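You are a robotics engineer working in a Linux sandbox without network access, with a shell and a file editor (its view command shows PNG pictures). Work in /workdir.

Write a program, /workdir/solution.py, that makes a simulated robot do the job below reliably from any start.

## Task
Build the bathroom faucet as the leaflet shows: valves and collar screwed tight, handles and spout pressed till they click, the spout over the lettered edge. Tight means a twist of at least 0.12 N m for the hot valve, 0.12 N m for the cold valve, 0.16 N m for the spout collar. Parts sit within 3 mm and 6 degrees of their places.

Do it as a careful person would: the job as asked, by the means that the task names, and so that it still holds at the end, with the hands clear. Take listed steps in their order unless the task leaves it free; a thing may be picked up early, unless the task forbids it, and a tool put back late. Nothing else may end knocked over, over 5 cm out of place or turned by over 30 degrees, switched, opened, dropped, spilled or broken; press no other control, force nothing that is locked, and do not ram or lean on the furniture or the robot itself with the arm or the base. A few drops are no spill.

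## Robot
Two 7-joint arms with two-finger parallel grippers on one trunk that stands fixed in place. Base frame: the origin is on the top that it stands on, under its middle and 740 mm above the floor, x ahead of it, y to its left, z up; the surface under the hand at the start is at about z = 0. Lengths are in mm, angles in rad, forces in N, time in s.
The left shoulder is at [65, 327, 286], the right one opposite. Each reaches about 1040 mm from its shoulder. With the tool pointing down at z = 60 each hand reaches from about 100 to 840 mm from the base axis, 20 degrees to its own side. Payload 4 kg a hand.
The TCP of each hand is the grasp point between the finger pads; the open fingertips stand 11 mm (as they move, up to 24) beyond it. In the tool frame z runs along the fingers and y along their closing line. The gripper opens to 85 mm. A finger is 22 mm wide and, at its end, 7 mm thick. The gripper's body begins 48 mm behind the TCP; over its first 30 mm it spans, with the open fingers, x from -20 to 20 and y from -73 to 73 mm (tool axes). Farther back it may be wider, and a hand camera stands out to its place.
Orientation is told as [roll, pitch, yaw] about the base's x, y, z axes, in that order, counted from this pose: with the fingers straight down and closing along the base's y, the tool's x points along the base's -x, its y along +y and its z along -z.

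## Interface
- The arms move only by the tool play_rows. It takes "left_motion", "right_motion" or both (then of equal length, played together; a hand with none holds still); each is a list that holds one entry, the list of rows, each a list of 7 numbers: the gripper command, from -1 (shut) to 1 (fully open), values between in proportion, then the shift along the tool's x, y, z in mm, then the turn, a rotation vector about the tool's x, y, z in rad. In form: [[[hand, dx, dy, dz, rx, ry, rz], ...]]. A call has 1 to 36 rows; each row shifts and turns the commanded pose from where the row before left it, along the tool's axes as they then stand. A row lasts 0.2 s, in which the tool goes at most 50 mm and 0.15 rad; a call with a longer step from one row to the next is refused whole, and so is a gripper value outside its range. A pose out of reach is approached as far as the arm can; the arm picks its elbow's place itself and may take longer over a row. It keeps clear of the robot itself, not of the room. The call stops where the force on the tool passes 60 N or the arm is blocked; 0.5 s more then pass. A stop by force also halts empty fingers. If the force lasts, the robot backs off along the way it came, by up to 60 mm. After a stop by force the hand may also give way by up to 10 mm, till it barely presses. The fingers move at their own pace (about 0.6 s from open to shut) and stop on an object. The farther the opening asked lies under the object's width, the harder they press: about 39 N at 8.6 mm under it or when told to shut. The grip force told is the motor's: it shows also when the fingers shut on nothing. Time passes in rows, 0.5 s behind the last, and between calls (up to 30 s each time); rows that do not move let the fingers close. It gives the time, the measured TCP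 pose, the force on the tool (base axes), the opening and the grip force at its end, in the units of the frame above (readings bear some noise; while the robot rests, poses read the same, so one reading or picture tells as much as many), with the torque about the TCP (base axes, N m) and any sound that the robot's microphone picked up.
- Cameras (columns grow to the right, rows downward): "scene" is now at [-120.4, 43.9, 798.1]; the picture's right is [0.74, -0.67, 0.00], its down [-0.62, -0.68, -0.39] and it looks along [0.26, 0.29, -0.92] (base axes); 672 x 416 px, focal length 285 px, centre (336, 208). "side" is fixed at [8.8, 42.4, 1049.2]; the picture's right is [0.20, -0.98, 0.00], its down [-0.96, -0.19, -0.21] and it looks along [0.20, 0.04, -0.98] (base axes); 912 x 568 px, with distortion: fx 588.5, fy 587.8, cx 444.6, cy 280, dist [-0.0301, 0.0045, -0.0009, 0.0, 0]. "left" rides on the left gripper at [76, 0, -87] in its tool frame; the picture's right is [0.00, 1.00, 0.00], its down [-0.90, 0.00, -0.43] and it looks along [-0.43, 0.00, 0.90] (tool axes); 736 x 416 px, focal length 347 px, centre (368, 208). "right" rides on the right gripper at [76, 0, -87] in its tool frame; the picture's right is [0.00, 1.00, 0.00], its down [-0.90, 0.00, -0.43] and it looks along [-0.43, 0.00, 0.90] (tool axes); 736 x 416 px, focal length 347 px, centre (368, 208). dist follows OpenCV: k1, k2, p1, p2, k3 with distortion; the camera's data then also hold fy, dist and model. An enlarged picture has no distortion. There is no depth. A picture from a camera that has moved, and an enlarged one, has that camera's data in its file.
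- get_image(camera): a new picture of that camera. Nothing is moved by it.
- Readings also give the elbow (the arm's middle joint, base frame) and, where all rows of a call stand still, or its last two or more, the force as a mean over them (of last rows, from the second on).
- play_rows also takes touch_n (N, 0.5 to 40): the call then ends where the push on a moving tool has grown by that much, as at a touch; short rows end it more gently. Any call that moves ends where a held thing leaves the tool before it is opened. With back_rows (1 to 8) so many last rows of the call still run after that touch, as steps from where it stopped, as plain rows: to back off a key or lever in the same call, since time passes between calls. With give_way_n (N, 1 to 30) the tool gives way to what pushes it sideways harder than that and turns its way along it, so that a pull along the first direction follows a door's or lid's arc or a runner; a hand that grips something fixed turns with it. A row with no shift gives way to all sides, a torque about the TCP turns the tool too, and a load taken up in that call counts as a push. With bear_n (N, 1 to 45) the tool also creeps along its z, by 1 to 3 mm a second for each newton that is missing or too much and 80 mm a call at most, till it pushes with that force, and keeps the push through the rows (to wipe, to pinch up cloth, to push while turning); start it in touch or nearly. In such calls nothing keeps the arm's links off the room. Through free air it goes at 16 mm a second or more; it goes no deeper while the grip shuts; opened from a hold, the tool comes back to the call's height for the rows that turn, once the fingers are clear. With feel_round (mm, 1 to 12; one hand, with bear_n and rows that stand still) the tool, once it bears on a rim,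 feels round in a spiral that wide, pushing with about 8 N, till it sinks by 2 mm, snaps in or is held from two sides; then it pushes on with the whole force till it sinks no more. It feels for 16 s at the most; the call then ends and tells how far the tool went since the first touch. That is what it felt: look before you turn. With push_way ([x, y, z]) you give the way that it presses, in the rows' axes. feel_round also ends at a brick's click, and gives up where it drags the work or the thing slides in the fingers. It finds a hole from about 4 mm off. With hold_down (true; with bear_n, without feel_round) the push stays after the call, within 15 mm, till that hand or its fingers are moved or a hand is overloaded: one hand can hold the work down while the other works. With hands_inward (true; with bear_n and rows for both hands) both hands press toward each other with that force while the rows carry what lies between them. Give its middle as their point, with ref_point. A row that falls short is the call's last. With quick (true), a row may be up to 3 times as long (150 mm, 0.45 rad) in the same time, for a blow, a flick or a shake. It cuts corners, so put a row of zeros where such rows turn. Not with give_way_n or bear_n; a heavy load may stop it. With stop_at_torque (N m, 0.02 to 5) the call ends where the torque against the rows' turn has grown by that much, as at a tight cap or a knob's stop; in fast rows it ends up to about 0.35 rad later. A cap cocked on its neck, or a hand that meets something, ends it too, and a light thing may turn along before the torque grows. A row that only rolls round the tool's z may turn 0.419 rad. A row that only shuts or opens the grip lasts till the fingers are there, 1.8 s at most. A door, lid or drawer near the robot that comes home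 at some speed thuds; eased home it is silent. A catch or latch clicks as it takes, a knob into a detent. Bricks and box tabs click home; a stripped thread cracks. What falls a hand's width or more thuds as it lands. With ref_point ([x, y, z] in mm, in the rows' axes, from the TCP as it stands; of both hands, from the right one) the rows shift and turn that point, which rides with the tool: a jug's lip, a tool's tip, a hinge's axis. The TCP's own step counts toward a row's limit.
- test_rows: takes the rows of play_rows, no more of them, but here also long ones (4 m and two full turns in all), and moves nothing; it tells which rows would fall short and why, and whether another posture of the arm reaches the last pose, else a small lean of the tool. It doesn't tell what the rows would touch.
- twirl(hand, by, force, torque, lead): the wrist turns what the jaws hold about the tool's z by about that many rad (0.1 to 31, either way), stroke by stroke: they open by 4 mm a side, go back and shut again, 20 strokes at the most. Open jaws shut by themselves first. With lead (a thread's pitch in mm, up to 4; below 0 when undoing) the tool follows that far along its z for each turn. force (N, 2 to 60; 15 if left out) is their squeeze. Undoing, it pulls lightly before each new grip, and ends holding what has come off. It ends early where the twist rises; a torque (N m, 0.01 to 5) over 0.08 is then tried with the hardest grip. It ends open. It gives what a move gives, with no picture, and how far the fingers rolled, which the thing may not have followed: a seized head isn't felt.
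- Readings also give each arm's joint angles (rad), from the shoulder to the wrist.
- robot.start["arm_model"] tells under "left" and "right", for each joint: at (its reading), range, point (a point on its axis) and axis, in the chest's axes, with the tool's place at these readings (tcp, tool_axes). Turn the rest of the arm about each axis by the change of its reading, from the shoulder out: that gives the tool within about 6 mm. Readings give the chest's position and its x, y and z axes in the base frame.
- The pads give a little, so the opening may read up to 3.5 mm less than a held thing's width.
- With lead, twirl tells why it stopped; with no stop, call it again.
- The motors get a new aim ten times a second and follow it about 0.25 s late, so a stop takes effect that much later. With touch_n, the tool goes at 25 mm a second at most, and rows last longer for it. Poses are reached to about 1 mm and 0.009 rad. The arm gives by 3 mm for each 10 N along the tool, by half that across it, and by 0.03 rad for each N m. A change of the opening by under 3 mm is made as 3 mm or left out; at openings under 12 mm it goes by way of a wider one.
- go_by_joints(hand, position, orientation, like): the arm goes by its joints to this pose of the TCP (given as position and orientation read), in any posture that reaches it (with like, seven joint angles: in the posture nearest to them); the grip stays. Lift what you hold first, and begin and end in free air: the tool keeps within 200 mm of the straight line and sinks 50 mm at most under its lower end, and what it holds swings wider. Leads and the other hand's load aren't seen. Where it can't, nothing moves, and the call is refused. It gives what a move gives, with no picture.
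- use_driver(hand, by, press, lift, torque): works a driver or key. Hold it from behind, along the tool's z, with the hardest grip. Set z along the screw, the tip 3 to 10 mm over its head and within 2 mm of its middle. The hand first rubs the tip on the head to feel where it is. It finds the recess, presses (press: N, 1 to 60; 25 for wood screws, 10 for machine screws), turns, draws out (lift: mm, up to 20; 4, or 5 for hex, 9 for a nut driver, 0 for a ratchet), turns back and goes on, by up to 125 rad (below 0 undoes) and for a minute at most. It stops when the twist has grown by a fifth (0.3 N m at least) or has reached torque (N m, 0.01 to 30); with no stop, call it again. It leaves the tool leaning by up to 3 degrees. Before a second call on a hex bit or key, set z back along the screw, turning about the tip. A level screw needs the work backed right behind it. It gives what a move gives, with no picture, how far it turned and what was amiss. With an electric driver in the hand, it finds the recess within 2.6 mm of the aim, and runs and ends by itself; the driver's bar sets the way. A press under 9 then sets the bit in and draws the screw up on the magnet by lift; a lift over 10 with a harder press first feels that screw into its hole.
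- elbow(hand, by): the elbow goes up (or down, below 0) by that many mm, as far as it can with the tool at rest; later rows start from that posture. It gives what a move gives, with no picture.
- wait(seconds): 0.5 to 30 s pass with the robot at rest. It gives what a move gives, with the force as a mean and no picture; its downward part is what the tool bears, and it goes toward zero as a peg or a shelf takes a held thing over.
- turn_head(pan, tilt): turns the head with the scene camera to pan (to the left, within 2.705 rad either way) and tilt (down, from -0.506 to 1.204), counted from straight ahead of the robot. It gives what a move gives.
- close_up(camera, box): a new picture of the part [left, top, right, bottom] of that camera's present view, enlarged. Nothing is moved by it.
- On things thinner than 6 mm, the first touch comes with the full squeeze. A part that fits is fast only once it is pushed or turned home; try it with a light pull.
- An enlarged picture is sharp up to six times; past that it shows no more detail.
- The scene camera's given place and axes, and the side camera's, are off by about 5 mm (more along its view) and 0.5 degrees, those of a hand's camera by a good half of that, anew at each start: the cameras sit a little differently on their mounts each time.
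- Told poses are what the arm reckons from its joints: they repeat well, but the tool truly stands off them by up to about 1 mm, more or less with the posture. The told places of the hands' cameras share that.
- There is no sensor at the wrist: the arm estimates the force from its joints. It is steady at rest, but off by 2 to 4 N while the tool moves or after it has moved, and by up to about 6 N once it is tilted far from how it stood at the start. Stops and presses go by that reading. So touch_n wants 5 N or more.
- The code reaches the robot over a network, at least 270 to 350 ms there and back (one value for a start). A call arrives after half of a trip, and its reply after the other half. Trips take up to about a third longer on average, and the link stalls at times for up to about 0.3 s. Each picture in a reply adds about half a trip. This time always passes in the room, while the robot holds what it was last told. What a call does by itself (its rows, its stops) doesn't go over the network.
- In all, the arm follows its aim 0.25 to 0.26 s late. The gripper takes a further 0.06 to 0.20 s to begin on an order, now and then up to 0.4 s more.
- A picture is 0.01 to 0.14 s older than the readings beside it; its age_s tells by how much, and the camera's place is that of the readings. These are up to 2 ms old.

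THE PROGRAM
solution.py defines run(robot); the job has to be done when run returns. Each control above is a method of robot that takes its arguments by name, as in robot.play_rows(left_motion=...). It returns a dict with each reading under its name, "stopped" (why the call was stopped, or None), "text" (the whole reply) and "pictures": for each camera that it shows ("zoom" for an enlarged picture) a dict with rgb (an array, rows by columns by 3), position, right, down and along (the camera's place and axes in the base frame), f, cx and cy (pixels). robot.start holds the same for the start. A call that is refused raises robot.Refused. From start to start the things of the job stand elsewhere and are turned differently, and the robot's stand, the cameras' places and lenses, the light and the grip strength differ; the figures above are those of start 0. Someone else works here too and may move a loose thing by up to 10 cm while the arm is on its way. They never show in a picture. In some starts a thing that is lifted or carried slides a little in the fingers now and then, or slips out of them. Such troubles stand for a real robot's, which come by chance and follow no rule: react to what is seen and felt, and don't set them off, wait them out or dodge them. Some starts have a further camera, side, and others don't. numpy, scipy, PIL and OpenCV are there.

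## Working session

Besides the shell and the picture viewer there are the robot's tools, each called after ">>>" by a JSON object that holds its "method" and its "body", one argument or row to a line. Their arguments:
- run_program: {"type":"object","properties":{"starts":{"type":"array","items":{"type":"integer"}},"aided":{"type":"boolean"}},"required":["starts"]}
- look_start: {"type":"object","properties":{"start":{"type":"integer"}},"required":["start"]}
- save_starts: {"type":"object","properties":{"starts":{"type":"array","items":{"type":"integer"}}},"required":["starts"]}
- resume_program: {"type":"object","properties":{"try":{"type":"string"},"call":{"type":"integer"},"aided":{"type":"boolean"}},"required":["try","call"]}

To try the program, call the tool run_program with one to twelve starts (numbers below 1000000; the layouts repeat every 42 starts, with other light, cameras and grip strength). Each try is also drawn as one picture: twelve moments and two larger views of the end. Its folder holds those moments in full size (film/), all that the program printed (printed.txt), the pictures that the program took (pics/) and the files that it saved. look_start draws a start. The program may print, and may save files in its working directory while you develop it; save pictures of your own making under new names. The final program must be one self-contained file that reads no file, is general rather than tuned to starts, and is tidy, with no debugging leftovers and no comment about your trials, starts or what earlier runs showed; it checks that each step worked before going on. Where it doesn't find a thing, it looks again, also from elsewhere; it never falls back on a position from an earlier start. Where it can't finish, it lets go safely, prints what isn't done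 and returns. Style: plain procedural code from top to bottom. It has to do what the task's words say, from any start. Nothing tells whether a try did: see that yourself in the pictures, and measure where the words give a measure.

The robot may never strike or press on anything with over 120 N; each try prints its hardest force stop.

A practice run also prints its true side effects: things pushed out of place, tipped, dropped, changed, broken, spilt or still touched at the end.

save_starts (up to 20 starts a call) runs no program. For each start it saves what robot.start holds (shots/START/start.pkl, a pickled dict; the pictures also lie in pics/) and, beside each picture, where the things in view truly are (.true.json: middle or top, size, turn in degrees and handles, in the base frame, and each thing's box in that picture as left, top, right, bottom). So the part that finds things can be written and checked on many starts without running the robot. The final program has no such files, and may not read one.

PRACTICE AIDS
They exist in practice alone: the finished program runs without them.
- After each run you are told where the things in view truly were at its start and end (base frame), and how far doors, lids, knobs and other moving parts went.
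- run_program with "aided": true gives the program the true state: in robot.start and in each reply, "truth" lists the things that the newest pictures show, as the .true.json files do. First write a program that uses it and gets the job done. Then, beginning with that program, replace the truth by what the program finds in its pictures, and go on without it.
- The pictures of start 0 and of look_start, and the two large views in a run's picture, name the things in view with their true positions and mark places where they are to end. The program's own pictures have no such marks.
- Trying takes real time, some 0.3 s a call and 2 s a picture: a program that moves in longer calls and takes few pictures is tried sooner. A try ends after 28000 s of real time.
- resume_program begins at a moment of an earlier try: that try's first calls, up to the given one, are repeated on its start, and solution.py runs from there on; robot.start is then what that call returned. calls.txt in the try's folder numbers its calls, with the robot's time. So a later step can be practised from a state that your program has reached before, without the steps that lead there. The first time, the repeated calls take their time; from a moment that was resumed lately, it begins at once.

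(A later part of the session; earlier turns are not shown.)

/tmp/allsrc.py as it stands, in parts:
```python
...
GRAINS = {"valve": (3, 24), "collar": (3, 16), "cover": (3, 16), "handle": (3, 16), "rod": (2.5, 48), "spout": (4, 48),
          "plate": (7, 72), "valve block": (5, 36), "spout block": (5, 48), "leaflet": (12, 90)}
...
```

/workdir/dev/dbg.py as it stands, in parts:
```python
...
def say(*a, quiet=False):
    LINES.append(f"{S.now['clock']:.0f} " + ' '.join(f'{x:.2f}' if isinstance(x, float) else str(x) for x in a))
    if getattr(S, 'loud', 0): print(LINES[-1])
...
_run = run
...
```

```bash
cd /workdir; cat src/50_plan* src/55_look*
```

```text
# ---------------------------------------------------------------- choosing grasps and rests

def backed(pose, by=HOVER):
    return pose @ frame((0, 0, -by))


def seat(name, height):
    """The part's pose over its place on the plate, at this height."""
    return S.things["plate"] @ flat(SEATS[name].x, SEATS[name].y, math.pi * (name == "spout"), height)


def grip_on(name, pose):
    return GRIPS["lying spout" if name == "spout" and pose[2, 2] < 0.7 else kind_of(name)]


def grasp_of(name, pose, closing, lean):
    """The tool pose that holds the part, closing along a level direction and leaning about it."""
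    axis, grip = pose[:3, 2], grip_on(name, pose)
    axes = rot(closing * lean) @ np.c_[np.cross(closing, -Z), closing, -Z]
    tip = apply(pose, (0, 0, grip.height)) + 10 * axes[:, 2]
    tip += axis * max(0, grip.lowest - (tip - pose[:3, 3]) @ axis + 11 * abs(axes[:, 0] @ axis)) * (axis[2] > -0.5)
    tip += Z * max(0, 2.2 - tip[2] + 11 * abs(axes[2, 0]))
    return frame(tip - fingertip(grip.width) * axes[:, 2], axes)


def closings(name, pose):
    """Level directions along which the jaws can close on the part, in groups that grip it alike."""
    if abs(pose[2, 2]) < (0.9 if name == "spout" else 0.99):
        return [[s * unit(np.cross(pose[:3, 2], Z))] for s in (1, -1)]
    if name == "spout":
        return [[s * unit(pose[:3, 1] * (1, 1, 0))] for s in (1, -1)]
    return [[rot(Z * a) @ Y for a in TURNS]]


def in_grasp(name, pose, tool):
    """The part in the tool frame; a round part is given the turn that puts its y along the closing line."""
    held = inverse(tool) @ pose
    return held if name == "spout" else held @ flat(0, 0, heading(held[1, :2]) - math.pi / 2)


def stance(hand, paths, balls, solids):
    """The best of several tool paths for one hand, with its posture and cost, or None."""
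    paths = [path for path in map(np.array, paths) if in_reach(hand, path).all()]
    if not paths:
        return None
    paths = np.array(paths)
    free = tool_clearance(paths.reshape(-1, 4, 4), balls, solids).reshape(len(paths), -1).min(1)
    reach = paths[:, 1, :3, 3] - S.arms[hand].wrist * paths[:, 1, :3, 2] - S.arms[hand].shoulder
    facing = (paths[:, 1, :3, 0] * unit(reach * (1, 1, 0))).sum(1)
    costs = 1 / (1 + np.maximum(free, 0)) + 0.1 * np.abs(facing) + np.abs(np.linalg.norm(reach, axis=1) - 500) / 500
    costs += S.chance * S.random.random(len(costs))
    found = []
    for k in [k for k in np.argsort(costs) if free[k] > 0][:16]:
        best = best_posture(hand, paths[k], balls, solids)
        if best:
            found.append(SimpleNamespace(hand=hand, above=paths[k, 0], at=paths[k, 1], path=paths[k], posture=best[0],
                                         cost=costs[k] + best[1] + 0.15 * parked(hand) + S.chance * S.random.random()))
        if len(found) == 3:
            break
    return min(found, key=lambda f: f.cost, default=None)


def surroundings(hand, name):
    return things_about([name]) + robot_about(hand, PARKED)


def either_hand(name, paths, balls):
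    """The better of the two hands' stances for work on this part, or None."""
    found = [stance(hand, paths, balls, surroundings(hand, name)) for hand in HANDS]
    return min(filter(None, found), key=lambda f: f.cost, default=None)


def picks(name, pose, most_slant=math.pi):
    """The ways to take the part where it is, with the tool at most this far off the part's axis."""
    grip, tilt = grip_on(name, pose), angle_between(pose[:3, 2], Z)
    solids = {hand: surroundings(hand, name) for hand in HANDS}
    for lean in LEANS + (tilt, -tilt) * (0.14 < tilt < 0.9):
        for group in closings(name, pose):
            tools = [grasp_of(name, pose, closing, lean) for closing in group]
            slant = angle_between(pose[:3, 2], -tools[0][:3, 2])
            palm = distance(solids_of(name, pose), apply(tools[0], [(x, 0, -62) for x in (-15, 0, 15)])).min()
            for hand in HANDS if slant <= most_slant and palm > 20 else ():
                pick = stance(hand, [[backed(tool), tool] for tool in tools], hand_balls(grip.width + JAW_ROOM), solids[hand])
                if pick:
                    pick.in_tool, pick.grip, pick.lean = in_grasp(name, pose, pick.at), grip, lean
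                    pick.cost += abs(lean) + 2 * lean ** 2
                    yield pick


def set_down(name, pick, poses, rise):
    """The best way to bring the part, held as in this pick, straight down to one of the poses, or None."""
    tools = [tool for tool in np.array(poses) @ inverse(pick.in_tool) if tool[2, 2] < -0.3]
    place = stance(pick.hand, [[moved(tool, Z * rise), tool] for tool in tools],
                   hand_balls(pick.grip.width + JAW_ROOM), surroundings(pick.hand, name))
    if place:
        lean = angle_between(place.at[:3, 2], -Z)
        place.cost += lean + 2 * lean ** 2
    return place


def spun(name, pose):
    """The poses that are all the same for this part."""
    return [pose] if name == "spout" else [pose @ flat(0, 0, a) for a in TURNS]


def seat_poses(name):
    """The poses at which the part is let go in its place, and the height from which it comes down."""
    return spun(name, seat(name, SEATS[name].rest)), SEATS[name].entry - SEATS[name].rest + 20


def rests(name):
    """Poses on free table where the part can be put down to be taken anew; each as a list of equals."""
    spots = table_spots(30, 130) + 20 * Z
    room = distance(things_about([name]) + trunk_solids(), spots)
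    reach = np.array([np.abs(np.linalg.norm(spots - arm.shoulder, axis=1) - 500) for arm in S.arms.values()])
    chosen = []
    for k in np.argsort(reach.min(0) / 4 + reach.max(0) / 8 - np.minimum(room, 90)):
        if room[k] > 45 + 45 * (name == "spout") and all(np.linalg.norm(spots[k] - c) > 100 for c in chosen):
            chosen.append(spots[k])
    for x, y, _ in chosen[:4] if GRIPS[kind_of(name)].stands else ():
        yield spun(name, flat(x, y))
    lying = [pose for pose in attitudes(name, True) if abs(pose[2, 2]) < 0.2]
    for x, y, _ in chosen[:4]:
        for pose in S.random.permutation(lying)[:14]:
            pose = moved(pose, (x, y, 0))
            yield [pose] if name == "spout" else [pose, pose @ flat(0, 0, math.pi)]


def best_way(name, options, poses, rise):
    """The cheapest of the first few picks from which the part can be set down at one of the poses, or None."""
    ways = []
    for pick in options:
        place = set_down(name, pick, poses, rise)
        if place:
            ways.append(SimpleNamespace(pick=pick, cost=pick.cost + place.cost, poses=poses, rise=rise))
        if len(ways) == (8 if kind_of(name) == "valve" else 2):
            break
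    return min(ways, key=lambda way: way.cost, default=None)


def straight_way(name, pose):
    return best_way(name, picks(name, pose, grip_on(name, pose).slant), *seat_poses(name))


def way_by_rest(name, pose):
    """A way to a rest on the table from which the part can go on to its place, or None."""
    options = list(picks(name, pose))
    for poses in rests(name) if options else ():
        able = [pick for pick in options if ((np.array(poses) @ inverse(pick.in_tool))[:, 2, 2] < -0.55).any()]
        if able and (any(picks(name, poses[0], 0.85)) if pose[2, 2] < -0.5 else straight_way(name, poses[0])):
            way = best_way(name, able, poses, 45)
            if way:
                return way
    return None


# ---------------------------------------------------------------- looking for things

def on_table(points, margin=0):
    place = apply(inverse(S.things["plate"]), points)[:, :2]
    return ((place > S.table[0] + margin) & (place < S.table[1] - margin)).all(1)


def table_spots(step, margin):
    """A grid on the table, as far as the arms reach."""
    low, high = S.table + [[margin], [-margin]]
    spots = apply(S.things["plate"], [(x, y, 0) for x in np.arange(low[0], high[0], step)
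                                      for y in np.arange(low[1], high[1], step)])
    return spots[np.min([np.linalg.norm(spots - arm.shoulder, axis=1) for arm in S.arms.values()], 0) < 850]


def near(point, radius):
    return lambda points: np.linalg.norm((points - point)[:, :2], axis=1) < radius


def in_sight(eye, points, solids):
    """Which points the eye sees past big things."""
    along = np.linspace(0.03, 0.85, 24)[:, None, None]
    return distance(solids, points + along * (eye - points)).min(0) > 0


def notice(name, view, within=on_table, least=SURE):
    """Note where the thing is, if the picture shows it."""
    found = spot(name, view, within)
    if found and found.quality > least:
        S.things[name], S.last_seen[name] = found.pose, middle_of(name, found.pose)
        return True
    return False


def missing():
    return [name for name in (*BLOCKS, "spout", *ROUND) if name not in S.things and not (S.held and S.held.name == name)]


def measure_table(view):
    """The table's edges in the plate's frame; the wall is taken to stand at the far one."""
    top = cv2.morphologyEx((colour_map(view, "table") > 0.5).astype(np.uint8), cv2.MORPH_OPEN, np.ones((3, 3)))
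    pixels = np.argwhere(top)
    pieces, ways = cv2.connectedComponents(top)[1][tuple(pixels.T)], rays(view, pixels[:, ::-1])
    points = view.pose[:3, 3] + ways * view.pose[2, 3] / np.maximum(-ways[:, 2:], 0.05)
    points = apply(inverse(S.things["plate"]), points)[:, :2]
    points = points[np.isin(pieces, pieces[np.linalg.norm(points, axis=1) < 400])]
    S.table = np.percentile(points, [0.1, 99.7], axis=0)
    S.things["wall"] = S.things["plate"] @ frame(X * S.table[1, 0])


def find_plate():
    """Find plate, table and leaflet with the head alone, before an arm moves."""
    for pan in (None, 0, 0.8, -0.8, 0.4, -0.4):
        if pan is not None:
            call("turn_head", pan=pan, tilt=1.15)
        view = snap("scene")
        if notice("plate", view, near(np.zeros(3), 900), 0.15):
            rough = S.things.pop("plate")[:3, 3]
            if notice("plate", snap("scene", rough, 170), near(rough, 40), 0.33):
                measure_table(view)
                notice("leaflet", view)
                return
    raise Trouble("the plate is not to be seen")


def head_views(about):
    """Enlarged pictures from the head that cover the table, the nearest to a point first."""
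    for hand in HANDS:
        park(hand)
    call("turn_head", pan=0.0, tilt=1.15)
    wide, spots = snap("scene"), table_spots(40, 20)
    spots = spots[in_picture(wide, project(wide, spots), 15)]
    while len(spots):
        nearest = spots[np.linalg.norm(spots - about, axis=1).argmin()]
        point = spots[np.linalg.norm(spots - nearest, axis=1) < 230].mean(0)
        view = snap("scene", point, 220)
        yield view
        spots = spots[~in_picture(view, project(view, spots), 35) & (spots != nearest).any(1)]


def viewpoints(hand, point, far, tips=(0.44, 0.1, 0.75, -0.2)):
    """Postures, with their costs, from which the hand's camera has the point in the middle of its picture."""
    solids, found = surroundings(hand, None), []
    for tip in tips:
        for yaw in TURNS[::2]:
            tool = frame(axes=rot(Z * yaw) @ TOOL_DOWN @ rot(Y * tip))
            tool = moved(tool, point - apply(tool @ MOUNT, (0, 0, far)))
            tall = [solid for solid in solids if distance([solid], point[None])[0] > 15]
            if in_sight((tool @ MOUNT)[:3, 3], point[None], tall)[0]:
                found += filter(None, [best_posture(hand, [tool], present_balls(hand) + (0, 0, 0, 10), solids)])
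        if len(found) > 3:
            break
    return found


def look_at(point, far, chance=0.0):
    """Bring a hand's camera over the point and tell which; chance varies the choice of the viewpoint."""
    options = [SimpleNamespace(hand=hand, posture=posture, cost=cost + 0.5 * parked(hand) + (chance + S.chance) * S.random.random())
               for hand in HANDS for posture, cost in viewpoints(hand, point, far)]
    for option in sorted(options, key=lambda option: option.cost)[:4]:
        with contextlib.suppress(Trouble):
            calibrate(option.hand)
            go(option)
            return option.hand
    return None


def hand_views(about, seen):
    """Pictures from the hands of what the views so far did not show, then of the whole table anew."""
    for chance in (0, 3):
        spots = table_spots(30, 20) + 12 * Z
        spots = spots[distance(trunk_solids() + things_about(PARTS), spots) > 8]
        for _ in range(9):
            for view in seen:
                solids = view.hiding + things_about(["wall"])
                hidden = [~in_sight(view.pose[:3, 3], spots + shift, solids) for shift in ring(0, 15)[0][::3]]
                spots = spots[~in_picture(view, project(view, spots), 25) | np.any(hidden, 0)]
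            if not len(spots):
                break
            apart = np.linalg.norm(spots[:, None] - spots, axis=2)
            point = spots[((apart < 130) @ np.exp(-np.linalg.norm(spots - about, axis=1) / 130)).argmax()]
            spots, hand, seen = spots[np.linalg.norm(spots - point, axis=1) > 50], look_at(point, 340, chance), []
            if hand:
                seen = [snap(hand)]
                yield seen[0]
        seen = []


def fit_mount(views):
    """The plate's pose and the camera's move on its mount that agree with all the views."""
    screens, rows, places = things_about(["plate"]), [], []
    for view in views:
        rough = shake("plate", cover_up(view, view.hiding), S.things["plate"], (9, 9, 4, 0, 0, 0.02), 5)
        found = fit("plate", [view], rough, (3, 3, 3, 0, 0, 0.02), (2.5, 2, 1.2, 0.8), screens)
        rows.append(found.match ** 2 * np.c_[X, Y, -view.pose[:3, :3]])
        places.append(found.match ** 2 * (found.pose[:3, 3] - S.things["plate"][:3, 3]))
    x, y, *shift = np.linalg.lstsq(np.vstack([*rows, 0.02 * np.eye(5)]), np.r_[(*places, [0] * 5)], rcond=None)[0]
    for view in views:
        view.pose = view.pose @ frame(shift)
    rough = moved(S.things["plate"], (x, y, -S.things["plate"][2, 3]))
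    found = fit("plate", views, rough, (3, 3, 0, 0, 0, 0.02), (3, 2, 1.2, 0.8, 0.5, 0.5), screens,
                (3, 3, 5, 0.006, 0.006, 0.006))
    found.mount = frame(shift) @ found.mount
    return found


def calibrate(hand):
    """Find how the hand's camera truly sits, and the plate's exact place, from pictures taken all round it."""
    if hand in S.plates:
        return
    park(other(hand))
    point, views = apply(S.things["plate"], (-10, 0, 40)), []
    round_it = sorted((posture for posture, _ in viewpoints(hand, point, 270, (0, 0.3, -0.3, 0.5))), key=lambda q: q[6])
    if not round_it:
        return
    for k in np.unique(np.linspace(0, len(round_it) - 1, 4).round().astype(int)):
        travel(hand, round_it[k])
        views.append(snap(hand, point, 95))
    found = fit_mount(views)
    say("calibrated", hand, found.match, found.mount[:3, 3], rotvec(found.mount[:3, :3]) * 1000, ps(found.pose), found.pose[:3, 3] - S.things["plate"][:3, 3])  # DEBUG
    if found.match < 0.4:
        raise Trouble(f"the {hand} camera does not show the plate clearly")
    if not S.plates:
        error = found.pose @ inverse(S.things["plate"])
        S.things = {name: error @ pose for name, pose in S.things.items()}
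    S.plates[hand], S.mount[hand] = found.pose, S.mount[hand] @ found.mount


def survey():
    """Find all that is on the table."""
    find_plate()
    middle, seen = S.things["plate"][:3, 3], []
    for hand in HANDS:
        park(hand)
    call("turn_head", pan=0.0, tilt=1.15)
    wide = snap("scene")
    measure_table(wide)
    for name in ("leaflet", *BLOCKS):
        notice(name, wide, least=0.45)
    for view in head_views(middle):
        seen.append(view)
        for name in missing():
            notice(name, view)
        if set(missing()) <= set(BLOCKS):
            break
    for view in itertools.islice(hand_views(middle, seen), 5) if set(missing()) - set(BLOCKS) else ():
        for name in missing():
            notice(name, view)
        if set(missing()) <= set(BLOCKS):
            break


def views_for(name):
    """Ever more pictures to look for a lost part in: where it was last, from the head, from all over the table."""
    about, seen = S.last_seen.get(name, S.things["plate"][:3, 3]) * (1, 1, 0) + 15 * Z, []
    hand = look_at(about, 330)
    if hand:
        yield snap(hand, about, 130)
        yield snap(hand)
    S.toppled.add(name)
    for view in head_views(about):
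        seen.append(view)
        yield view
    yield from hand_views(about, seen)


def locate(name):
    """The part's pose; it is searched for if it is not known."""
    if name not in S.things and not any(notice(name, view) for view in views_for(name)):
        raise Trouble(f"the {name} is not to be found")
    return S.things[name]


def look_closer(hand, name):
    """Measure a part from over it, and see what has changed about it; tells whether it is still thereabouts."""
    place, size = middle_of(name, S.things[name]), 95 if name == "spout" else 50
    wide = snap(hand)
    for thing in (*BLOCKS, "spout", *ROUND):
        if thing != name and thing not in S.done:
            before = middle_of(thing, S.things[thing]) if thing in S.things else place
            if np.linalg.norm(before - place) < 220:
                notice(thing, wide, near(before, 150), 0.45)
    close = snap(hand, place, size)
    if notice(name, close, near(place, size), 0.33) or notice(name, wide, near(place, 160)):
        return True
    pose = S.things.pop(name)
    found = track(name, close, pose, (4, 4, 0.5, 0, 0, 0.05), place, things_about(["wall"]))
    if found.match > 0.6:
        S.things[name] = found.pose
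    return name in S.things


def sight_plate(hand, name):
    """Lay the plate anew on a picture from over the part's place, so that the arm's own errors drop out."""
    view = snap(hand, seat(name, 45)[:3, 3], 85)
    screens = things_about(["plate"]) + (solids_of(name, view.tool @ S.held.in_tool) if S.held else [])
    known = S.plates.get(hand, S.things["plate"])
    found = fit("plate", [cover_up(view, view.hiding)], known, (1.5, 1.5, 0.7, 0, 0, 0.004), (2, 1.2, 0.8, 0.5), screens)
    S.things["plate"] = found.pose if found.match > 0.2 and gap(found.pose, known)[0] < 3.5 else known
    S.log("plate", view, found)  # DEBUG
    say("  plate", found.match, found.pose[:3, 3] - known[:3, 3])  # DEBUG


def sight_load():
    """See how the part lies in the jaws: it may have shifted, or swung about the closing line."""
    held = S.held
    name, height = ("spout end", 30) if held.name == "spout" else (held.name, 0.6 * held.grip.height)
    pads = np.array([0, 0, fingertip(held.grip.width) - 12])
    for size in (45, 90):
        view = snap(held.hand, apply(S.aim[held.hand] @ held.in_tool, (0, 0, height)), size)
        view.pose = S.mount[held.hand]
        cover_up(view, finger_solids(np.eye(4), opening(held.hand)))
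        best = track(name, view, held.in_tool, (2, 0.5, 5, 0.015, 0.2, 0), pads)
        if best.match > 0.5:
            held.in_tool = in_grasp(held.name, best.pose, np.eye(4))
            return


def seated(name, view):
    """Note the part's pose if the picture shows it standing in its place."""
    heights, kind = SEATS[name], kind_of(name)
    pose = seat(name, (heights.rest + heights.home) / 2)
    spread = (0.5, 0.5, 1 + (heights.rest - heights.home) / 2, 0.008, 0.008, {"valve": 0.5, "spout": 0.15}.get(kind, 0))
    best = track(name, cover_up(view, view.hiding), pose, spread, pose[:3, 3], things_about([name, "wall"]))
    say("  seat", round(best.match, 2), round(best.edge, 2), round(best.colour, 2), ps(inverse(S.things["plate"]) @ best.pose))  # DEBUG
    if best.match < (0.35 if name == "spout" else 0.55):
        return False
    S.things[name] = best.pose
    return True


def sight_seat(hand, name):
    """The part's pose in the plate's frame, seen from here or else from other sides; None if it is not in its place."""
    point = middle_of(name, seat(name, SEATS[name].rest))
    for hand in itertools.chain([hand], (look_at(point, 230, 3) for _ in range(3))):
        if hand and seated(name, snap(hand, point, 80 if name == "spout" else 45)):
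            return inverse(S.things["plate"]) @ S.things[name]
    lose(name, point)
    return None
```

```bash
cd /workdir; cat src/60_work* dev/dbg.py dev/build.sh dev/s.sh dev/resume.py
```

```text
# ---------------------------------------------------------------- handling the parts

def withdraw(hand, by=HOVER):
    glide(hand, backed(S.aim[hand], by))


def lose(name, where):
    """Note that a part has left the jaws or its place, and may lie anyhow."""
    S.things.pop(name, None)
    S.held, S.last_seen[name] = None, where
    S.toppled.add(name)


def check_load():
    """Make sure that the part is still between the jaws."""
    held = S.held
    if opening(held.hand) < held.grip.width - 7:
        lose(held.name, tool_pose(held.hand)[:3, 3])
        raise Trouble(f"the {held.name} has slipped out")


def come_down(hand, goal, touch=10):
    """Bring the tool gently to a pose along its own axis; tells whether it got there."""
    glide(hand, backed(goal, 32))
    glide(hand, goal, touch_n=touch)
    return gap(tool_pose(hand), goal)[0] < 4


def take(name, pick):
    """Go over the part, look again, grip it and lift it; tells whether it lay as the pick was planned."""
    hand, planned = pick.hand, S.things[name]
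    calibrate(hand)
    set_opening(hand, pick.grip.width + JAW_ROOM + 15)
    go(pick)
    if not look_closer(hand, name):
        return False
    pose = S.things[name]
    closing = max((c for group in closings(name, pose) for c in group), key=lambda c: c @ pick.at[:3, 1])
    grasp = grasp_of(name, pose, closing, pick.lean)
    far, angle = gap(grasp, pick.at)
    say("  seen", ps(pose), "off", round(far, 1), round(angle, 2))  # DEBUG
    if far > 25 or angle > 0.3 or angle_between(pose[:3, 2], planned[:3, 2]) > 0.3 or not best_posture(
            hand, [backed(grasp), grasp], hand_balls(pick.grip.width + JAW_ROOM - 2), surroundings(hand, name)):
        return False
    set_opening(hand, pick.grip.width + JAW_ROOM)
    glide(hand, backed(grasp))
    if come_down(hand, grasp):
        set_opening(hand, 0)
        if -5 < opening(hand) - pick.grip.width < 2.5:
            across = inverse(tool_pose(hand)) @ pose
            across = moved(across, -Y * apply(across, (0, 0, pick.grip.height))[1])
            S.held = SimpleNamespace(hand=hand, name=name, grip=pick.grip, in_tool=in_grasp(name, across, np.eye(4)))
            del S.things[name]
            glide(hand, moved(S.aim[hand], Z * HOVER))
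            check_load()
            return True
        set_opening(hand, pick.grip.width + JAW_ROOM)
    S.toppled.add(name)
    withdraw(hand)
    raise Trouble(f"the jaws missed the {name}")


def let_go():
    """Open the jaws a little and draw the hand back."""
    held, S.held = S.held, None
    S.things[held.name] = tool_pose(held.hand) @ held.in_tool
    S.last_seen[held.name] = middle_of(held.name, S.things[held.name])
    set_opening(held.hand, held.grip.width + JAW_ROOM)
    withdraw(held.hand)


def lower(tool, margin, beyond):
    """Lower the held part from a little above this tool pose till it touches; gives how high it stayed."""
    hand = S.held.hand
    glide(hand, moved(tool, Z * margin))
    check_load()
    glide(hand, moved(tool, -Z * beyond), touch_n=6)
    check_load()
    return tool_pose(hand)[2, 3] - tool[2, 3]


def put_aside(choices):
    """Put the held part down on the table, at the first of the rests that the arm can get to."""
    held = S.held
    for poses in choices:
        place = set_down(held.name, held, poses, 45)
        if place:
            go(place)
            lower(place.at, 15, 3)
            S.toppled.add(held.name)
            return let_go()
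    raise Trouble(f"there is no place to put the {held.name} down")


def insert(name):
    """Bring the held part into its place till it rests, and let go; tells whether it went in."""
    held, heights = S.held, SEATS[name]
    hand, depth, place = held.hand, heights.entry - heights.rest, None
    for attempt in range(5):
        poses, rise = seat_poses(name)
        place = place or set_down(name, held, poses, rise)
        if not place:
            return False
        go(place)
        check_load()
        sight_load()
        sight_plate(hand, name)
        tool = min(np.array(seat_poses(name)[0]) @ inverse(held.in_tool), key=lambda pose: gap(pose, place.at)[1])
        if gap(tool, place.at)[1] > 0.12:
            place = None
            continue
        glide(hand, moved(tool, Z * rise))
        high = lower(tool, depth + 5, 8)
        say("  lowered", round(high, 1), force(hand))  # DEBUG
        if high > min(depth / 2, 6) and attempt and abs(high - depth) < 4:
            play(hand, [[-1, 0, 0, 0, 0, 0, 0]] * 2, bear_n=8, feel_round=4, push_way=(-S.aim[hand][2, :3]).tolist())
            check_load()
            say("  felt", extra(S.now))  # DEBUG
            high = lower(moved(S.aim[hand], Z * (tool[2, 3] - S.aim[hand][2, 3])), S.aim[hand][2, 3] - tool[2, 3] + 1, 8)
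        if -6 < high <= min(depth / 2, 6):
            let_go()
            return True
        glide(hand, moved(S.aim[hand], Z * (rise - high)))
        check_load()
    return False


def drag(name):
    """Slide a part that the jaws can't get at toward free table, with the shut fingertips on its top."""
    pose, others = S.things[name], things_about([name]) + trunk_solids()
    balls, point = load_balls(name, pose), apply(pose, (0, 0, grip_on(name, pose).height))
    top = point + Z * max(h for h in range(40) if distance(solids_of(name, pose), (point + Z * h)[None])[0] <= 0)
    shifts = [rot(Z * a) @ X * 40 for a in TURNS]
    room = [sum(min((distance(others, balls[:, :3] + t * shift) - balls[:, 3]).min(), 30 * t) / t for t in (0.25, 0.6, 1))
            + 3 * S.random.random() for shift in shifts]
    for shift in [shifts[k] for k in np.argsort(room)[:-4:-1]]:
        for lean in (0, 0.3, 0.6):
            axes = [rot(Z * a) @ TOOL_DOWN @ rot(Y * s * lean) for a in TURNS[::2] for s in {1, -1 if lean else 1}]
            tools = [frame(top - fingertip(0) * each[:, 2], each) for each in axes]
            way = either_hand(name, [[backed(tool), tool, moved(tool, shift)] for tool in tools], hand_balls(2))
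            if way:
                calibrate(way.hand)
                set_opening(way.hand, 0)
                go(way)
                glide(way.hand, moved(way.at, Z * 12))
                glide(way.hand, moved(way.at, -Z * 6), touch_n=6)
                glide(way.hand, moved(S.aim[way.hand], shift), step=5, bear_n=7)
                withdraw(way.hand)
                S.things[name] = moved(pose, 0.7 * shift)
                set_opening(way.hand, 60)
                return look_closer(way.hand, name)
    raise Trouble(f"no hand can get at the {name}")


def bring(name):
    """One go at getting the part into its place; tells whether it is there now."""
    pose = locate(name)
    straight = straight_way(name, pose)
    way = straight or way_by_rest(name, pose)
    say(name, ps(pose), way and (way.pick.hand, way.pick.lean, bool(straight)))  # DEBUG
    if not way:
        drag(name)
    elif take(name, way.pick):
        if straight and insert(name):
            return sight_seat(way.pick.hand, name) is not None
        put_aside(itertools.chain([] if straight else [way.poses], rests(name)))
    return False


def stand_over(name, paths, width):
    """Bring a hand over the part in its place; gives the hand and its path, laid on the plate as seen from there."""
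    before = S.things["plate"]
    way = either_hand(name, paths, hand_balls(width))
    if not way:
        return None
    calibrate(way.hand)
    set_opening(way.hand, width)
    go(way)
    sight_plate(way.hand, name)
    way.path = S.things["plate"] @ inverse(before) @ way.path
    return way


def screw(name):
    """Turn a valve or the collar in, stroke by stroke, till the twist is there twice running."""
    heights, grip, pitch = SEATS[name], GRIPS[kind_of(name)], PITCHES[kind_of(name)]
    home = seat(name, heights.home + 4)
    tools = [grasp_of(name, home, rot(Z * a) @ home[:3, 1], 0) for a in TURNS]
    for steps in (8, 4, 2) if kind_of(name) == "valve" else (8, 6, 4, 2):
        paths = [[backed(tool, 50)] + [tool @ flat(0, 0, a) for a in TURNS[:steps + 1]] for tool in tools]
        way = stand_over(name, paths, grip.width + 17)
        if way:
            break
    else:
        raise Trouble(f"no hand can turn the {name}")
    hand, bottom, stops = way.hand, way.path[1], 0
    rise = np.clip(S.things[name][2, 3] - heights.home, 0, heights.rest - heights.home + 1)
    say("screw", hand, steps, rise)  # DEBUG
    if not come_down(hand, backed(bottom, rise)):
        withdraw(hand, 45)
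        raise Trouble(f"the jaws can't get round the {name}")
    for _ in range(int(45 / TURNS[steps])):
        rise = tool_pose(hand)[2, 3] - bottom[2, 3]
        reply = call("twirl", hand=hand, by=float(TURNS[steps]), force=15, torque=TWIST, lead=pitch if rise > 0 else 0.01)
        S.aim[hand], S.grip[hand] = tool_pose(hand), 2 * opening(hand) / FULL_WIDTH - 1
        say("   ", round(rise, 1), opening(hand), force(hand), reply.get("fingers rolled"), extra(reply), quiet=True)  # DEBUG
        stops = stops + 1 if "twist" in reply["text"] else 0
        tight = stops > (1 if abs(reply.get("fingers rolled", 0)) < 0.3 else 3)
        if tight or "hold nothing" in reply["text"]:
            break
        roll = rotvec(S.aim[hand][:3, :3].T @ bottom[:3, :3])[2]
        rows = [[S.grip[hand], 0, 0, 0, 0, 0, roll / 6]] * 6
        change = inverse(S.aim[hand] @ flat(0, 0, roll)) @ backed(bottom, max(S.aim[hand][2, 3] - bottom[2, 3], -1))
        play(hand, rows + [[S.grip[hand], *change[:3, 3].tolist(), *rotvec(change[:3, :3]).tolist()]])
    withdraw(hand, 50)
    found = sight_seat(hand, name)
    say("  stops", stops, _)  # DEBUG
    return tight and found is not None and abs(found[2, 3] - heights.home) < 2.2


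def press(hand):
    """Bear down ever harder till a click is heard."""
    before, still = S.clicks, [[-1, 0, 0, 0, 0, 0, 0]] * 8
    for push in (14, 24, 34, 45):
        if S.clicks == before:
            play(hand, still, bear_n=push, give_way_n=2)
            say("    press", push, force(hand), S.now[hand + "_position"], extra(S.now))  # DEBUG
    for _ in range(3):
        if S.clicks == before:
            play(hand, [[-1, 0, 0, 1.2, 0, 0, 0]] + still[:2])
            say("    more", force(hand), S.now[hand + "_position"], extra(S.now))  # DEBUG


def press_handle(name):
    """Press a handle home with the shut fingertips."""
    top = seat(name, SEATS[name].home + SOLIDS["handle"][0][3] + fingertip(0))
    tools = [top @ frame(axes=rot(Z * a) @ TOOL_DOWN) for a in TURNS]
    way = stand_over(name, [[backed(tool, 20), tool] for tool in tools], 0)
    if not way:
        raise Trouble(f"no hand can press the {name}")
    glide(way.hand, backed(way.path[1], 10))
    glide(way.hand, way.path[1], touch_n=6)
    press(way.hand)
    withdraw(way.hand, 30)
    set_opening(way.hand, 60)
    return sight_seat(way.hand, name)


def press_spout(clicked):
    """Take the spout from above, turn it over the lettered edge and press it home."""
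    goal = seat("spout", SEATS["spout"].rest)
    askew = wrap(heading(S.things["spout"][:3, 0]) - heading(goal[:3, 0]))
    tools = [backed(grasp_of("spout", goal, s * goal[:3, 1], 0), 16) for s in (1, -1)]
    paths = [[backed(tool @ flat(0, 0, -askew), 55), tool @ flat(0, 0, -askew), tool] for tool in tools]
    way = stand_over("spout", paths, GRIPS["spout"].width + JAW_ROOM + 8)
    if not way:
        raise Trouble("no hand can press the spout")
    hand = way.hand
    if come_down(hand, way.path[1]):
        set_opening(hand, 0)
        glide(hand, way.path[2], turn=0.05)
        if not clicked:
            press(hand)
        glide(hand, backed(tool_pose(hand), 1))
        set_opening(hand, GRIPS["spout"].width + JAW_ROOM + 8)
    glide(hand, way.path[0] @ flat(0, 0, askew))
    return sight_seat(hand, "spout")


def fasten(name, clicks):
    """Finish a part that rests in its place and check it; `clicks` had been heard before it came there."""
    kind, found = kind_of(name), inverse(S.things["plate"]) @ S.things[name]
    if kind in PITCHES:
        return screw(name)
    if kind == "handle" and S.clicks == clicks:
        found = press_handle(name)
    if kind == "spout":
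        found = press_spout(S.clicks > clicks)
    if found is None or (kind in ("handle", "spout") and S.clicks == clicks):
        return False
    return abs(found[2, 3] - SEATS[name].home) < 2.5 and (kind != "spout" or abs(wrap(heading(-found[:3, 0]))) < 0.06)


def in_place(name):
    """Whether the part was last seen standing in its place."""
    if name not in S.things:
        return False
    found, heights = inverse(S.things["plate"]) @ S.things[name], SEATS[name]
    return (math.hypot(found[0, 3] - heights.x, found[1, 3] - heights.y) < 5 and found[2, 2] > 0.98
            and heights.home - 3 < found[2, 3] < heights.rest + 4)


def recover():
    """Get the hands free and clear after a step that went wrong."""
    if S.held:
        with contextlib.suppress(Trouble):
            check_load()
            put_aside(rests(S.held.name))


def install(name):
    """Bring a part to its place and fasten it, going on from whatever happens to it on the way."""
    clicks = S.clicks
    for attempt in range(14):
        S.chance = min(0.4 * max(attempt - 1, 0), 2)
        try:
            if not in_place(name):
                clicks = S.clicks
                bring(name)
            if in_place(name) and fasten(name, clicks):
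                return
        except (Trouble, S.robot.Refused) as trouble:
            print(f"{name}: {trouble}")
            say("TROUBLE", name, trouble)  # DEBUG
            recover()
    raise Trouble(f"the {name} could not be fitted")


def run(robot):
    begin(robot)
    try:
        survey()
        say("survey", missing(), S.table.ravel())  # DEBUG
        for name in PARTS:
            install(name)
            S.done.append(name)
        print("The faucet is built.")
    except (Trouble, robot.Refused) as trouble:
        print(f"Stopped: {trouble}. Not done: {', '.join(name for name in PARTS if name not in S.done)}.")
    if S.held:
        let_go()
    for hand in HANDS if "wall" in S.things else ():
        with contextlib.suppress(Trouble, robot.Refused):
            park(hand)


import pickle
np.set_printoptions(precision=2, suppress=True, linewidth=170)
def extra(r):
    return ' | '.join(l for l in r['text'].split('\n') if not l.startswith(('clock', 'left_', 'right_', 'chest', 'head', 'left joints', 'right joints', 'truth')))
def brief(h, tag=''):
    r = S.now
    print(tag, f"t{r['clock']:.1f} p{r[h+'_position']} o{r[h+'_orientation']} F{r[h+'_force']} T{r[h+'_ft_torque']} w{r[h+'_gripper_width']} g{r[h+'_grip_force']} q7={joints(h)[6]}", extra(r))
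def truth(name):
    return [t for t in S.robot.get_image(camera='scene')['truth'] if t['name'] == name]
def true_things(T):
    things = {}
    for t in T:
        n, c, yaw = t['name'], np.array(t['centre']), math.radians(t['yaw'])
        if n.endswith('valve'):
            tl = math.radians(t['tilt']); a = np.array([math.sin(yaw)*math.sin(tl), -math.cos(yaw)*math.sin(tl), math.cos(tl)])
            yy = unit(np.cross(Z, a)) if tl > .1 else Y; things[n] = frame(c - 26*a - [0, 0, .5], np.c_[np.cross(yy, a), yy, a])
        elif n == 'valve cover': things['second cover' if 'first cover' in things else 'first cover'] = flat(*c[:2])
        elif n.endswith('handle'): things[n.split()[0] + ' handle'] = flat(*c[:2])
        elif n == 'spout collar': things['collar'] = flat(*c[:2])
        elif n == 'plug rod': things['rod'] = flat(*c[:2], 0, 4)
        elif n == 'faucet spout': things['spout'] = flat(*c[:2], yaw - math.pi/2, 5) @ frame((-34, 0, 0))
        elif n == 'leaflet': things[n] = flat(*c[:2], yaw + math.pi/2) @ frame((-96, 0, 0))
        else: things[n] = flat(*c[:2], yaw + math.pi/2)
    if 'valve block' in things:
        things['plate'] = things['valve block'] @ frame((40, -235, 0)); things['wall'] = things['plate'] @ frame((470, 0, 0))
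    return things
def ps(P): return f"{P[:3,3].round(1)} z{(P[:3,2]*1000).round()} y{heading(P[:3,0]):.2f}"
LINES=[]
def say(*a, quiet=False):
    LINES.append(f"{S.now['clock']:.0f} " + ' '.join(f'{x:.2f}' if isinstance(x, float) else str(x) for x in a))
    if getattr(S, 'loud', 0): print(LINES[-1])
VIEWS=[]; FOUND=[]
def _log(name, view, found=0):
    if not getattr(S, 'saving', 0): return
    if found == 0:
        view.n = len(VIEWS); say('   view', view.n, name)
        VIEWS.append(dict(tag=name, pose=view.pose, tool=getattr(view, 'tool', None), f=view.f, middle=view.middle, jpg=cv2.imencode('.jpg', view.rgb[..., ::-1], [1, 95])[1], things=dict(S.things), q={h: joints(h) for h in HANDS}, w={h: opening(h) for h in HANDS}, mount=dict(S.mount), clock=S.now['clock'], held=S.held and dict(vars(S.held)), hiding=view.hiding, toppled=set(S.toppled), table=getattr(S, 'table', None), plates=dict(S.plates), offsets={h: list(o) for h, o in S.offsets.items()}, done=list(S.done), truth=S.now.get('truth'), last_seen=dict(S.last_seen)))
    elif found is not None:
        FOUND.append(dict(name=name, n=view.n, cam=view.pose, **{k: v for k, v in vars(found).items()}))
        if getattr(found, 'quality', 0) > .25: say('     found', name, round(found.quality, 2), middle_of(name, found.pose).round())
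S.log = _log
NOTES=[]
def note(what, **k):
    NOTES.append(dict(what=what, clock=S.now['clock'], things=dict(S.things), q={h: joints(h) for h in HANDS}, w={h: opening(h) for h in HANDS}, held=S.held and dict(vars(S.held)), **k)); say('   note', len(NOTES) - 1, what)
_run = run
def run(robot):
    import time
    S.saving = 1; t = time.process_time()
    try: _run(robot)
    finally:
        say('cpu', time.process_time() - t)
        open('say.txt', 'w').write('\n'.join(LINES))
        pickle.dump((VIEWS, FOUND, {k: ({c: dict(p, rgb=p['rgb'].shape) for c, p in v.items()} if k == 'pictures' else v) for k, v in S.robot.start.items()}), open('views.pkl', 'wb'))
        pickle.dump(NOTES, open('notes.pkl', 'wb'))
#!/bin/bash
# usage: build.sh [extra files]
cd /workdir; cat src/*.py "$@" > solution.py; python3 -m py_compile solution.py
#!/bin/bash
# usage: s.sh run [from-regex] [n]
f=$(ls -d /workdir/runs/$1* | head -1)/say.txt
sed 's/np.float32//g' $f | awk '/ view /{v=$3; next} /found /{next} /fingers rolled/&&!/stopped/{next} {print "v" v, $0}' | sed -n "/${2:-.}/,\$p" | head -${3:-60} | cut -c1-${4:-210}
# usage: resume.py run:view:first_part ...  -> /tmp/resume_state.py (to be appended last); prints the calls to resume at
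import sys,glob,pickle,base64,zlib,numpy as np
states=[]
for a in sys.argv[1:]:
    d,k,part=a.split(':'); d=glob.glob(f'/workdir/runs/{d}*')[0]; V,F,st=pickle.load(open(d+'/views.pkl','rb')); l=dict(V[int(k)])
    if 'pictures' not in st:
        st0=pickle.load(open(f"/workdir/shots/{int(d.split('start')[1])}/start.pkl",'rb')); st['pictures']={c:dict(p,rgb=p['rgb'].shape) for c,p in st0['pictures'].items()}
    calls=[x.split() for x in open(d+'/calls.txt') if x[0].isdigit()]
    call=min((c for c in calls if c[3] in('close_up','get_image')),key=lambda c:abs(float(c[1])-l['clock']))[0]
    for key in ('jpg','hiding','truth'): l.pop(key,None)
    l['part']=part.replace('_',' '); l['start']=st; states.append(l); print(d.split('/')[-1],'call',call)
blob=base64.b85encode(zlib.compress(pickle.dumps(states)))
open('/tmp/resume_state.py','w').write(f'''
import base64, zlib
_STATES = pickle.loads(zlib.decompress(base64.b85decode({blob!r})))
class _Proxy:
    def __init__(self, robot, start): self._r, self.start = robot, start
    def __getattr__(self, k): return getattr(self._r, k)
_begin = begin
def begin(robot):
    global PARTS_LEFT
    l = min(_STATES, key=lambda l: sum(np.abs(l['q'][h] - robot.start[h + '_joint angles']).sum() for h in HANDS))
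    st = dict(l['start']); st['pictures'] = {{c: dict(p, rgb=np.zeros(p['rgb'])) for c, p in st['pictures'].items()}}
    _begin(_Proxy(robot, st)); S.now = robot.start
    S.things, S.mount, S.table, S.toppled = l['things'], l['mount'], l['table'], l['toppled']
    S.plates = l.get('plates') or {{h: S.things['plate'] for h in HANDS if not np.allclose(S.mount[h], MOUNT)}}
    S.offsets = l.get('offsets') or S.offsets; S.last_seen = l.get('last_seen') or {{}}
    S.held = l['held'] and SimpleNamespace(**l['held'])
    S.done = list(PARTS[:PARTS.index(l['part'])]); S.skip = list(S.done)
    for n in S.done: S.things[n] = seat(n, SEATS[n].home)
    for h in HANDS: S.aim[h] = tool_pose(h); S.grip[h] = -1 if S.held and S.held.hand == h else 2 * opening(h) / FULL_WIDTH - 1
def survey(): pass
_install = install
def install(name):
    if name not in S.skip: _install(name)
''')
```

```bash
cd /workdir; python3 - <<'E'
import re
p='dev/dbg.py'; s=open(p).read()
s=s.replace("""    try: _run(robot)
    finally:""","""    try: _run(robot)
    except Exception:
        import traceback; say('CRASH', traceback.format_exc()); print('CRASH', traceback.format_exc().split('\\n')[-2])
    finally:""")
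s=s.replace("import pickle\n","import pickle\nGRAINS['spout end'] = GRAINS['spout']\n",1)
open(p,'w').write(s)
E
ls runs | grep 023; for s in 3 18; do echo == $s; dev/s.sh 023_start$s/ . 40 2>/dev/null || true; done; ls runs/023_start3
```

```text
023_start0
023_start1
023_start12
023_start18
023_start21
023_start3
023_start30
023_start33
023_start4
023_start41
023_start5
023_start7
== 3
== 18
calls.txt
film
film.png
notes.pkl
pics
printed.txt
say.txt
solution.py
views.pkl
```

```bash
cd /workdir; sed -i 's#ls -d /workdir/runs/$1\* | head -1#ls -d /workdir/runs/$1 /workdir/runs/$1* 2>/dev/null | awk "{print length, \\$0}" | sort -n | head -1 | cut -d" " -f2#' dev/s.sh; cat dev/s.sh; dev/s.sh 023_start3 . 30; echo; dev/s.sh 023_start18 'first cover' 30
```

```text
#!/bin/bash
# usage: s.sh run [from-regex] [n]
f=$(ls -d /workdir/runs/$1 /workdir/runs/$1* 2>/dev/null | awk "{print length, \$0}" | sort -n | head -1 | cut -d" " -f2)/say.txt
sed 's/np.float32//g' $f | awk '/ view /{v=$3; next} /found /{next} /fingers rolled/&&!/stopped/{next} {print "v" v, $0}' | sed -n "/${2:-.}/,\$p" | head -${3:-60} | cut -c1-${4:-210}
v19 66 calibrated right 0.6928247 [ 0.67 -2.05  2.74] [-4.15  2.11  1.31] [370.1 -47.7   0. ] z[   0.    0. 1000.] y1.57 [-2.77  0.03 -0.25]
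v20 71    note 0 route
v20 71    note 1 route
v20 71    note 2 route
v21 104    note 3 route
v26 161 calibrated left 0.6093729 [-0.39 -0.58 -0.16] [-1.5  -2.61 -1.7 ] [369.8 -49.2   0. ] z[   0.    0. 1000.] y1.57 [-0.24 -1.48 -0.  ]
v28 177 survey ['spout', 'rod'] [-384.81 -727.75  484.09  630.87]
v28 177 hot valve [ 271.8 -154.7   12. ] z[ -47. -999.    0.] y-1.62 ('left', -0.52, True)
v28 179    note 4 route
v28 179 TROUBLE hot valve no free way for the left arm
v28 179 hot valve [ 271.8 -154.7   12. ] z[ -47. -999.    0.] y-1.62 ('left', -0.52, True)
v28 185    note 5 route
v28 185 TROUBLE hot valve no free way for the left arm
v28 185 hot valve [ 271.8 -154.7   12. ] z[ -47. -999.    0.] y-1.62 ('left', -0.52, True)
v28 192    note 6 route
v28 192 TROUBLE hot valve no free way for the left arm
v28 192 hot valve [ 271.8 -154.7   12. ] z[ -47. -999.    0.] y-1.62 ('left', -0.52, True)
v28 199    note 7 route
v28 199 TROUBLE hot valve no free way for the left arm
v28 199 hot valve [ 271.8 -154.7   12. ] z[ -47. -999.    0.] y-1.62 ('left', -0.52, True)
v28 205    note 8 route
v28 205 TROUBLE hot valve no free way for the left arm
v28 205 hot valve [ 271.8 -154.7   12. ] z[ -47. -999.    0.] y-1.62 ('left', -0.52, True)
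v28 212    note 9 route
v28 212 TROUBLE hot valve no free way for the left arm
v28 212 hot valve [ 271.8 -154.7   12. ] z[ -47. -999.    0.] y-1.62 ('left', -0.52, True)
v28 219    note 10 route
v28 219 TROUBLE hot valve no free way for the left arm
v28 219 hot valve [ 271.8 -154.7   12. ] z[ -47. -999.    0.] y-1.62 ('left', -0.52, True)
v28 225    note 11 route

v48 970 first cover [ 40.8 234.9   0.7] z[   0.    0. 1000.] y0.01 ('right', -0.26, True)
v48 973    note 0 route
v48 973 TROUBLE first cover no free way for the right arm
v48 973 first cover [ 40.8 234.9   0.7] z[   0.    0. 1000.] y0.01 ('right', -0.26, True)
v48 979    note 1 route
v48 979 TROUBLE first cover no free way for the right arm
v48 979 first cover [ 40.8 234.9   0.7] z[   0.    0. 1000.] y0.01 ('right', -0.26, True)
v50 996   seen [ 42.7 237.7   0.3] z[   0.    0. 1000.] y0.00 off 3.30 0.00
v50 1006    note 2 route
v50 1006 TROUBLE first cover no free way for the right arm
v50 1006    note 3 route
v50 1006    note 4 route
v54 1039 first cover [172.  246.3  22.6] z[-954.    9. -300.] y-0.93 None
v56 1057 first cover [102.2 219.6  36.6] z[    0.    -0. -1000.] y0.00 ('right', 0.79, False)
v56 1061    note 5 route
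v56 1061 TROUBLE first cover no free way for the right arm
v56 1075 first cover [352.8 -65.3  -2.9] z[   3.    3. 1000.] y2.36 ('right', 0.26, True)
v58 1087     track first cover [0.] 0.0 [0. 0. 0.] [0. 0. 0.]
v62 1098 first cover [210.2  88.7  19.8] z[ -3. 992. 129.] y0.60 None
v64 1118 first cover [246.3 141.2  22.8] z[  -2. -968.  249.] y-0.70 None
v66 1132 first cover [233.6 154.6  36.8] z[ 950.   -3. -312.] y2.23 None
v68 1149 first cover [233.2 185.7  28.3] z[ 988.   -1. -155.] y-1.94 None
v70 1171 first cover [239.7 226.3  26.2] z[ 993.   20. -113.] y-1.97 None
v72 1191 first cover [236.4 190.1  26.1] z[ 925.   -1. -379.] y2.32 None
v74 1206 first cover [236.1 188.1  38.6] z[ 855.    1. -518.] y-3.07 None
v76 1224 first cover [229.6 214.4  14.3] z[998.  -2.  55.] y1.27 None
v76 1224 TROUBLE first cover no hand can get at the first cover
v76 1233 cpu 91.74
```

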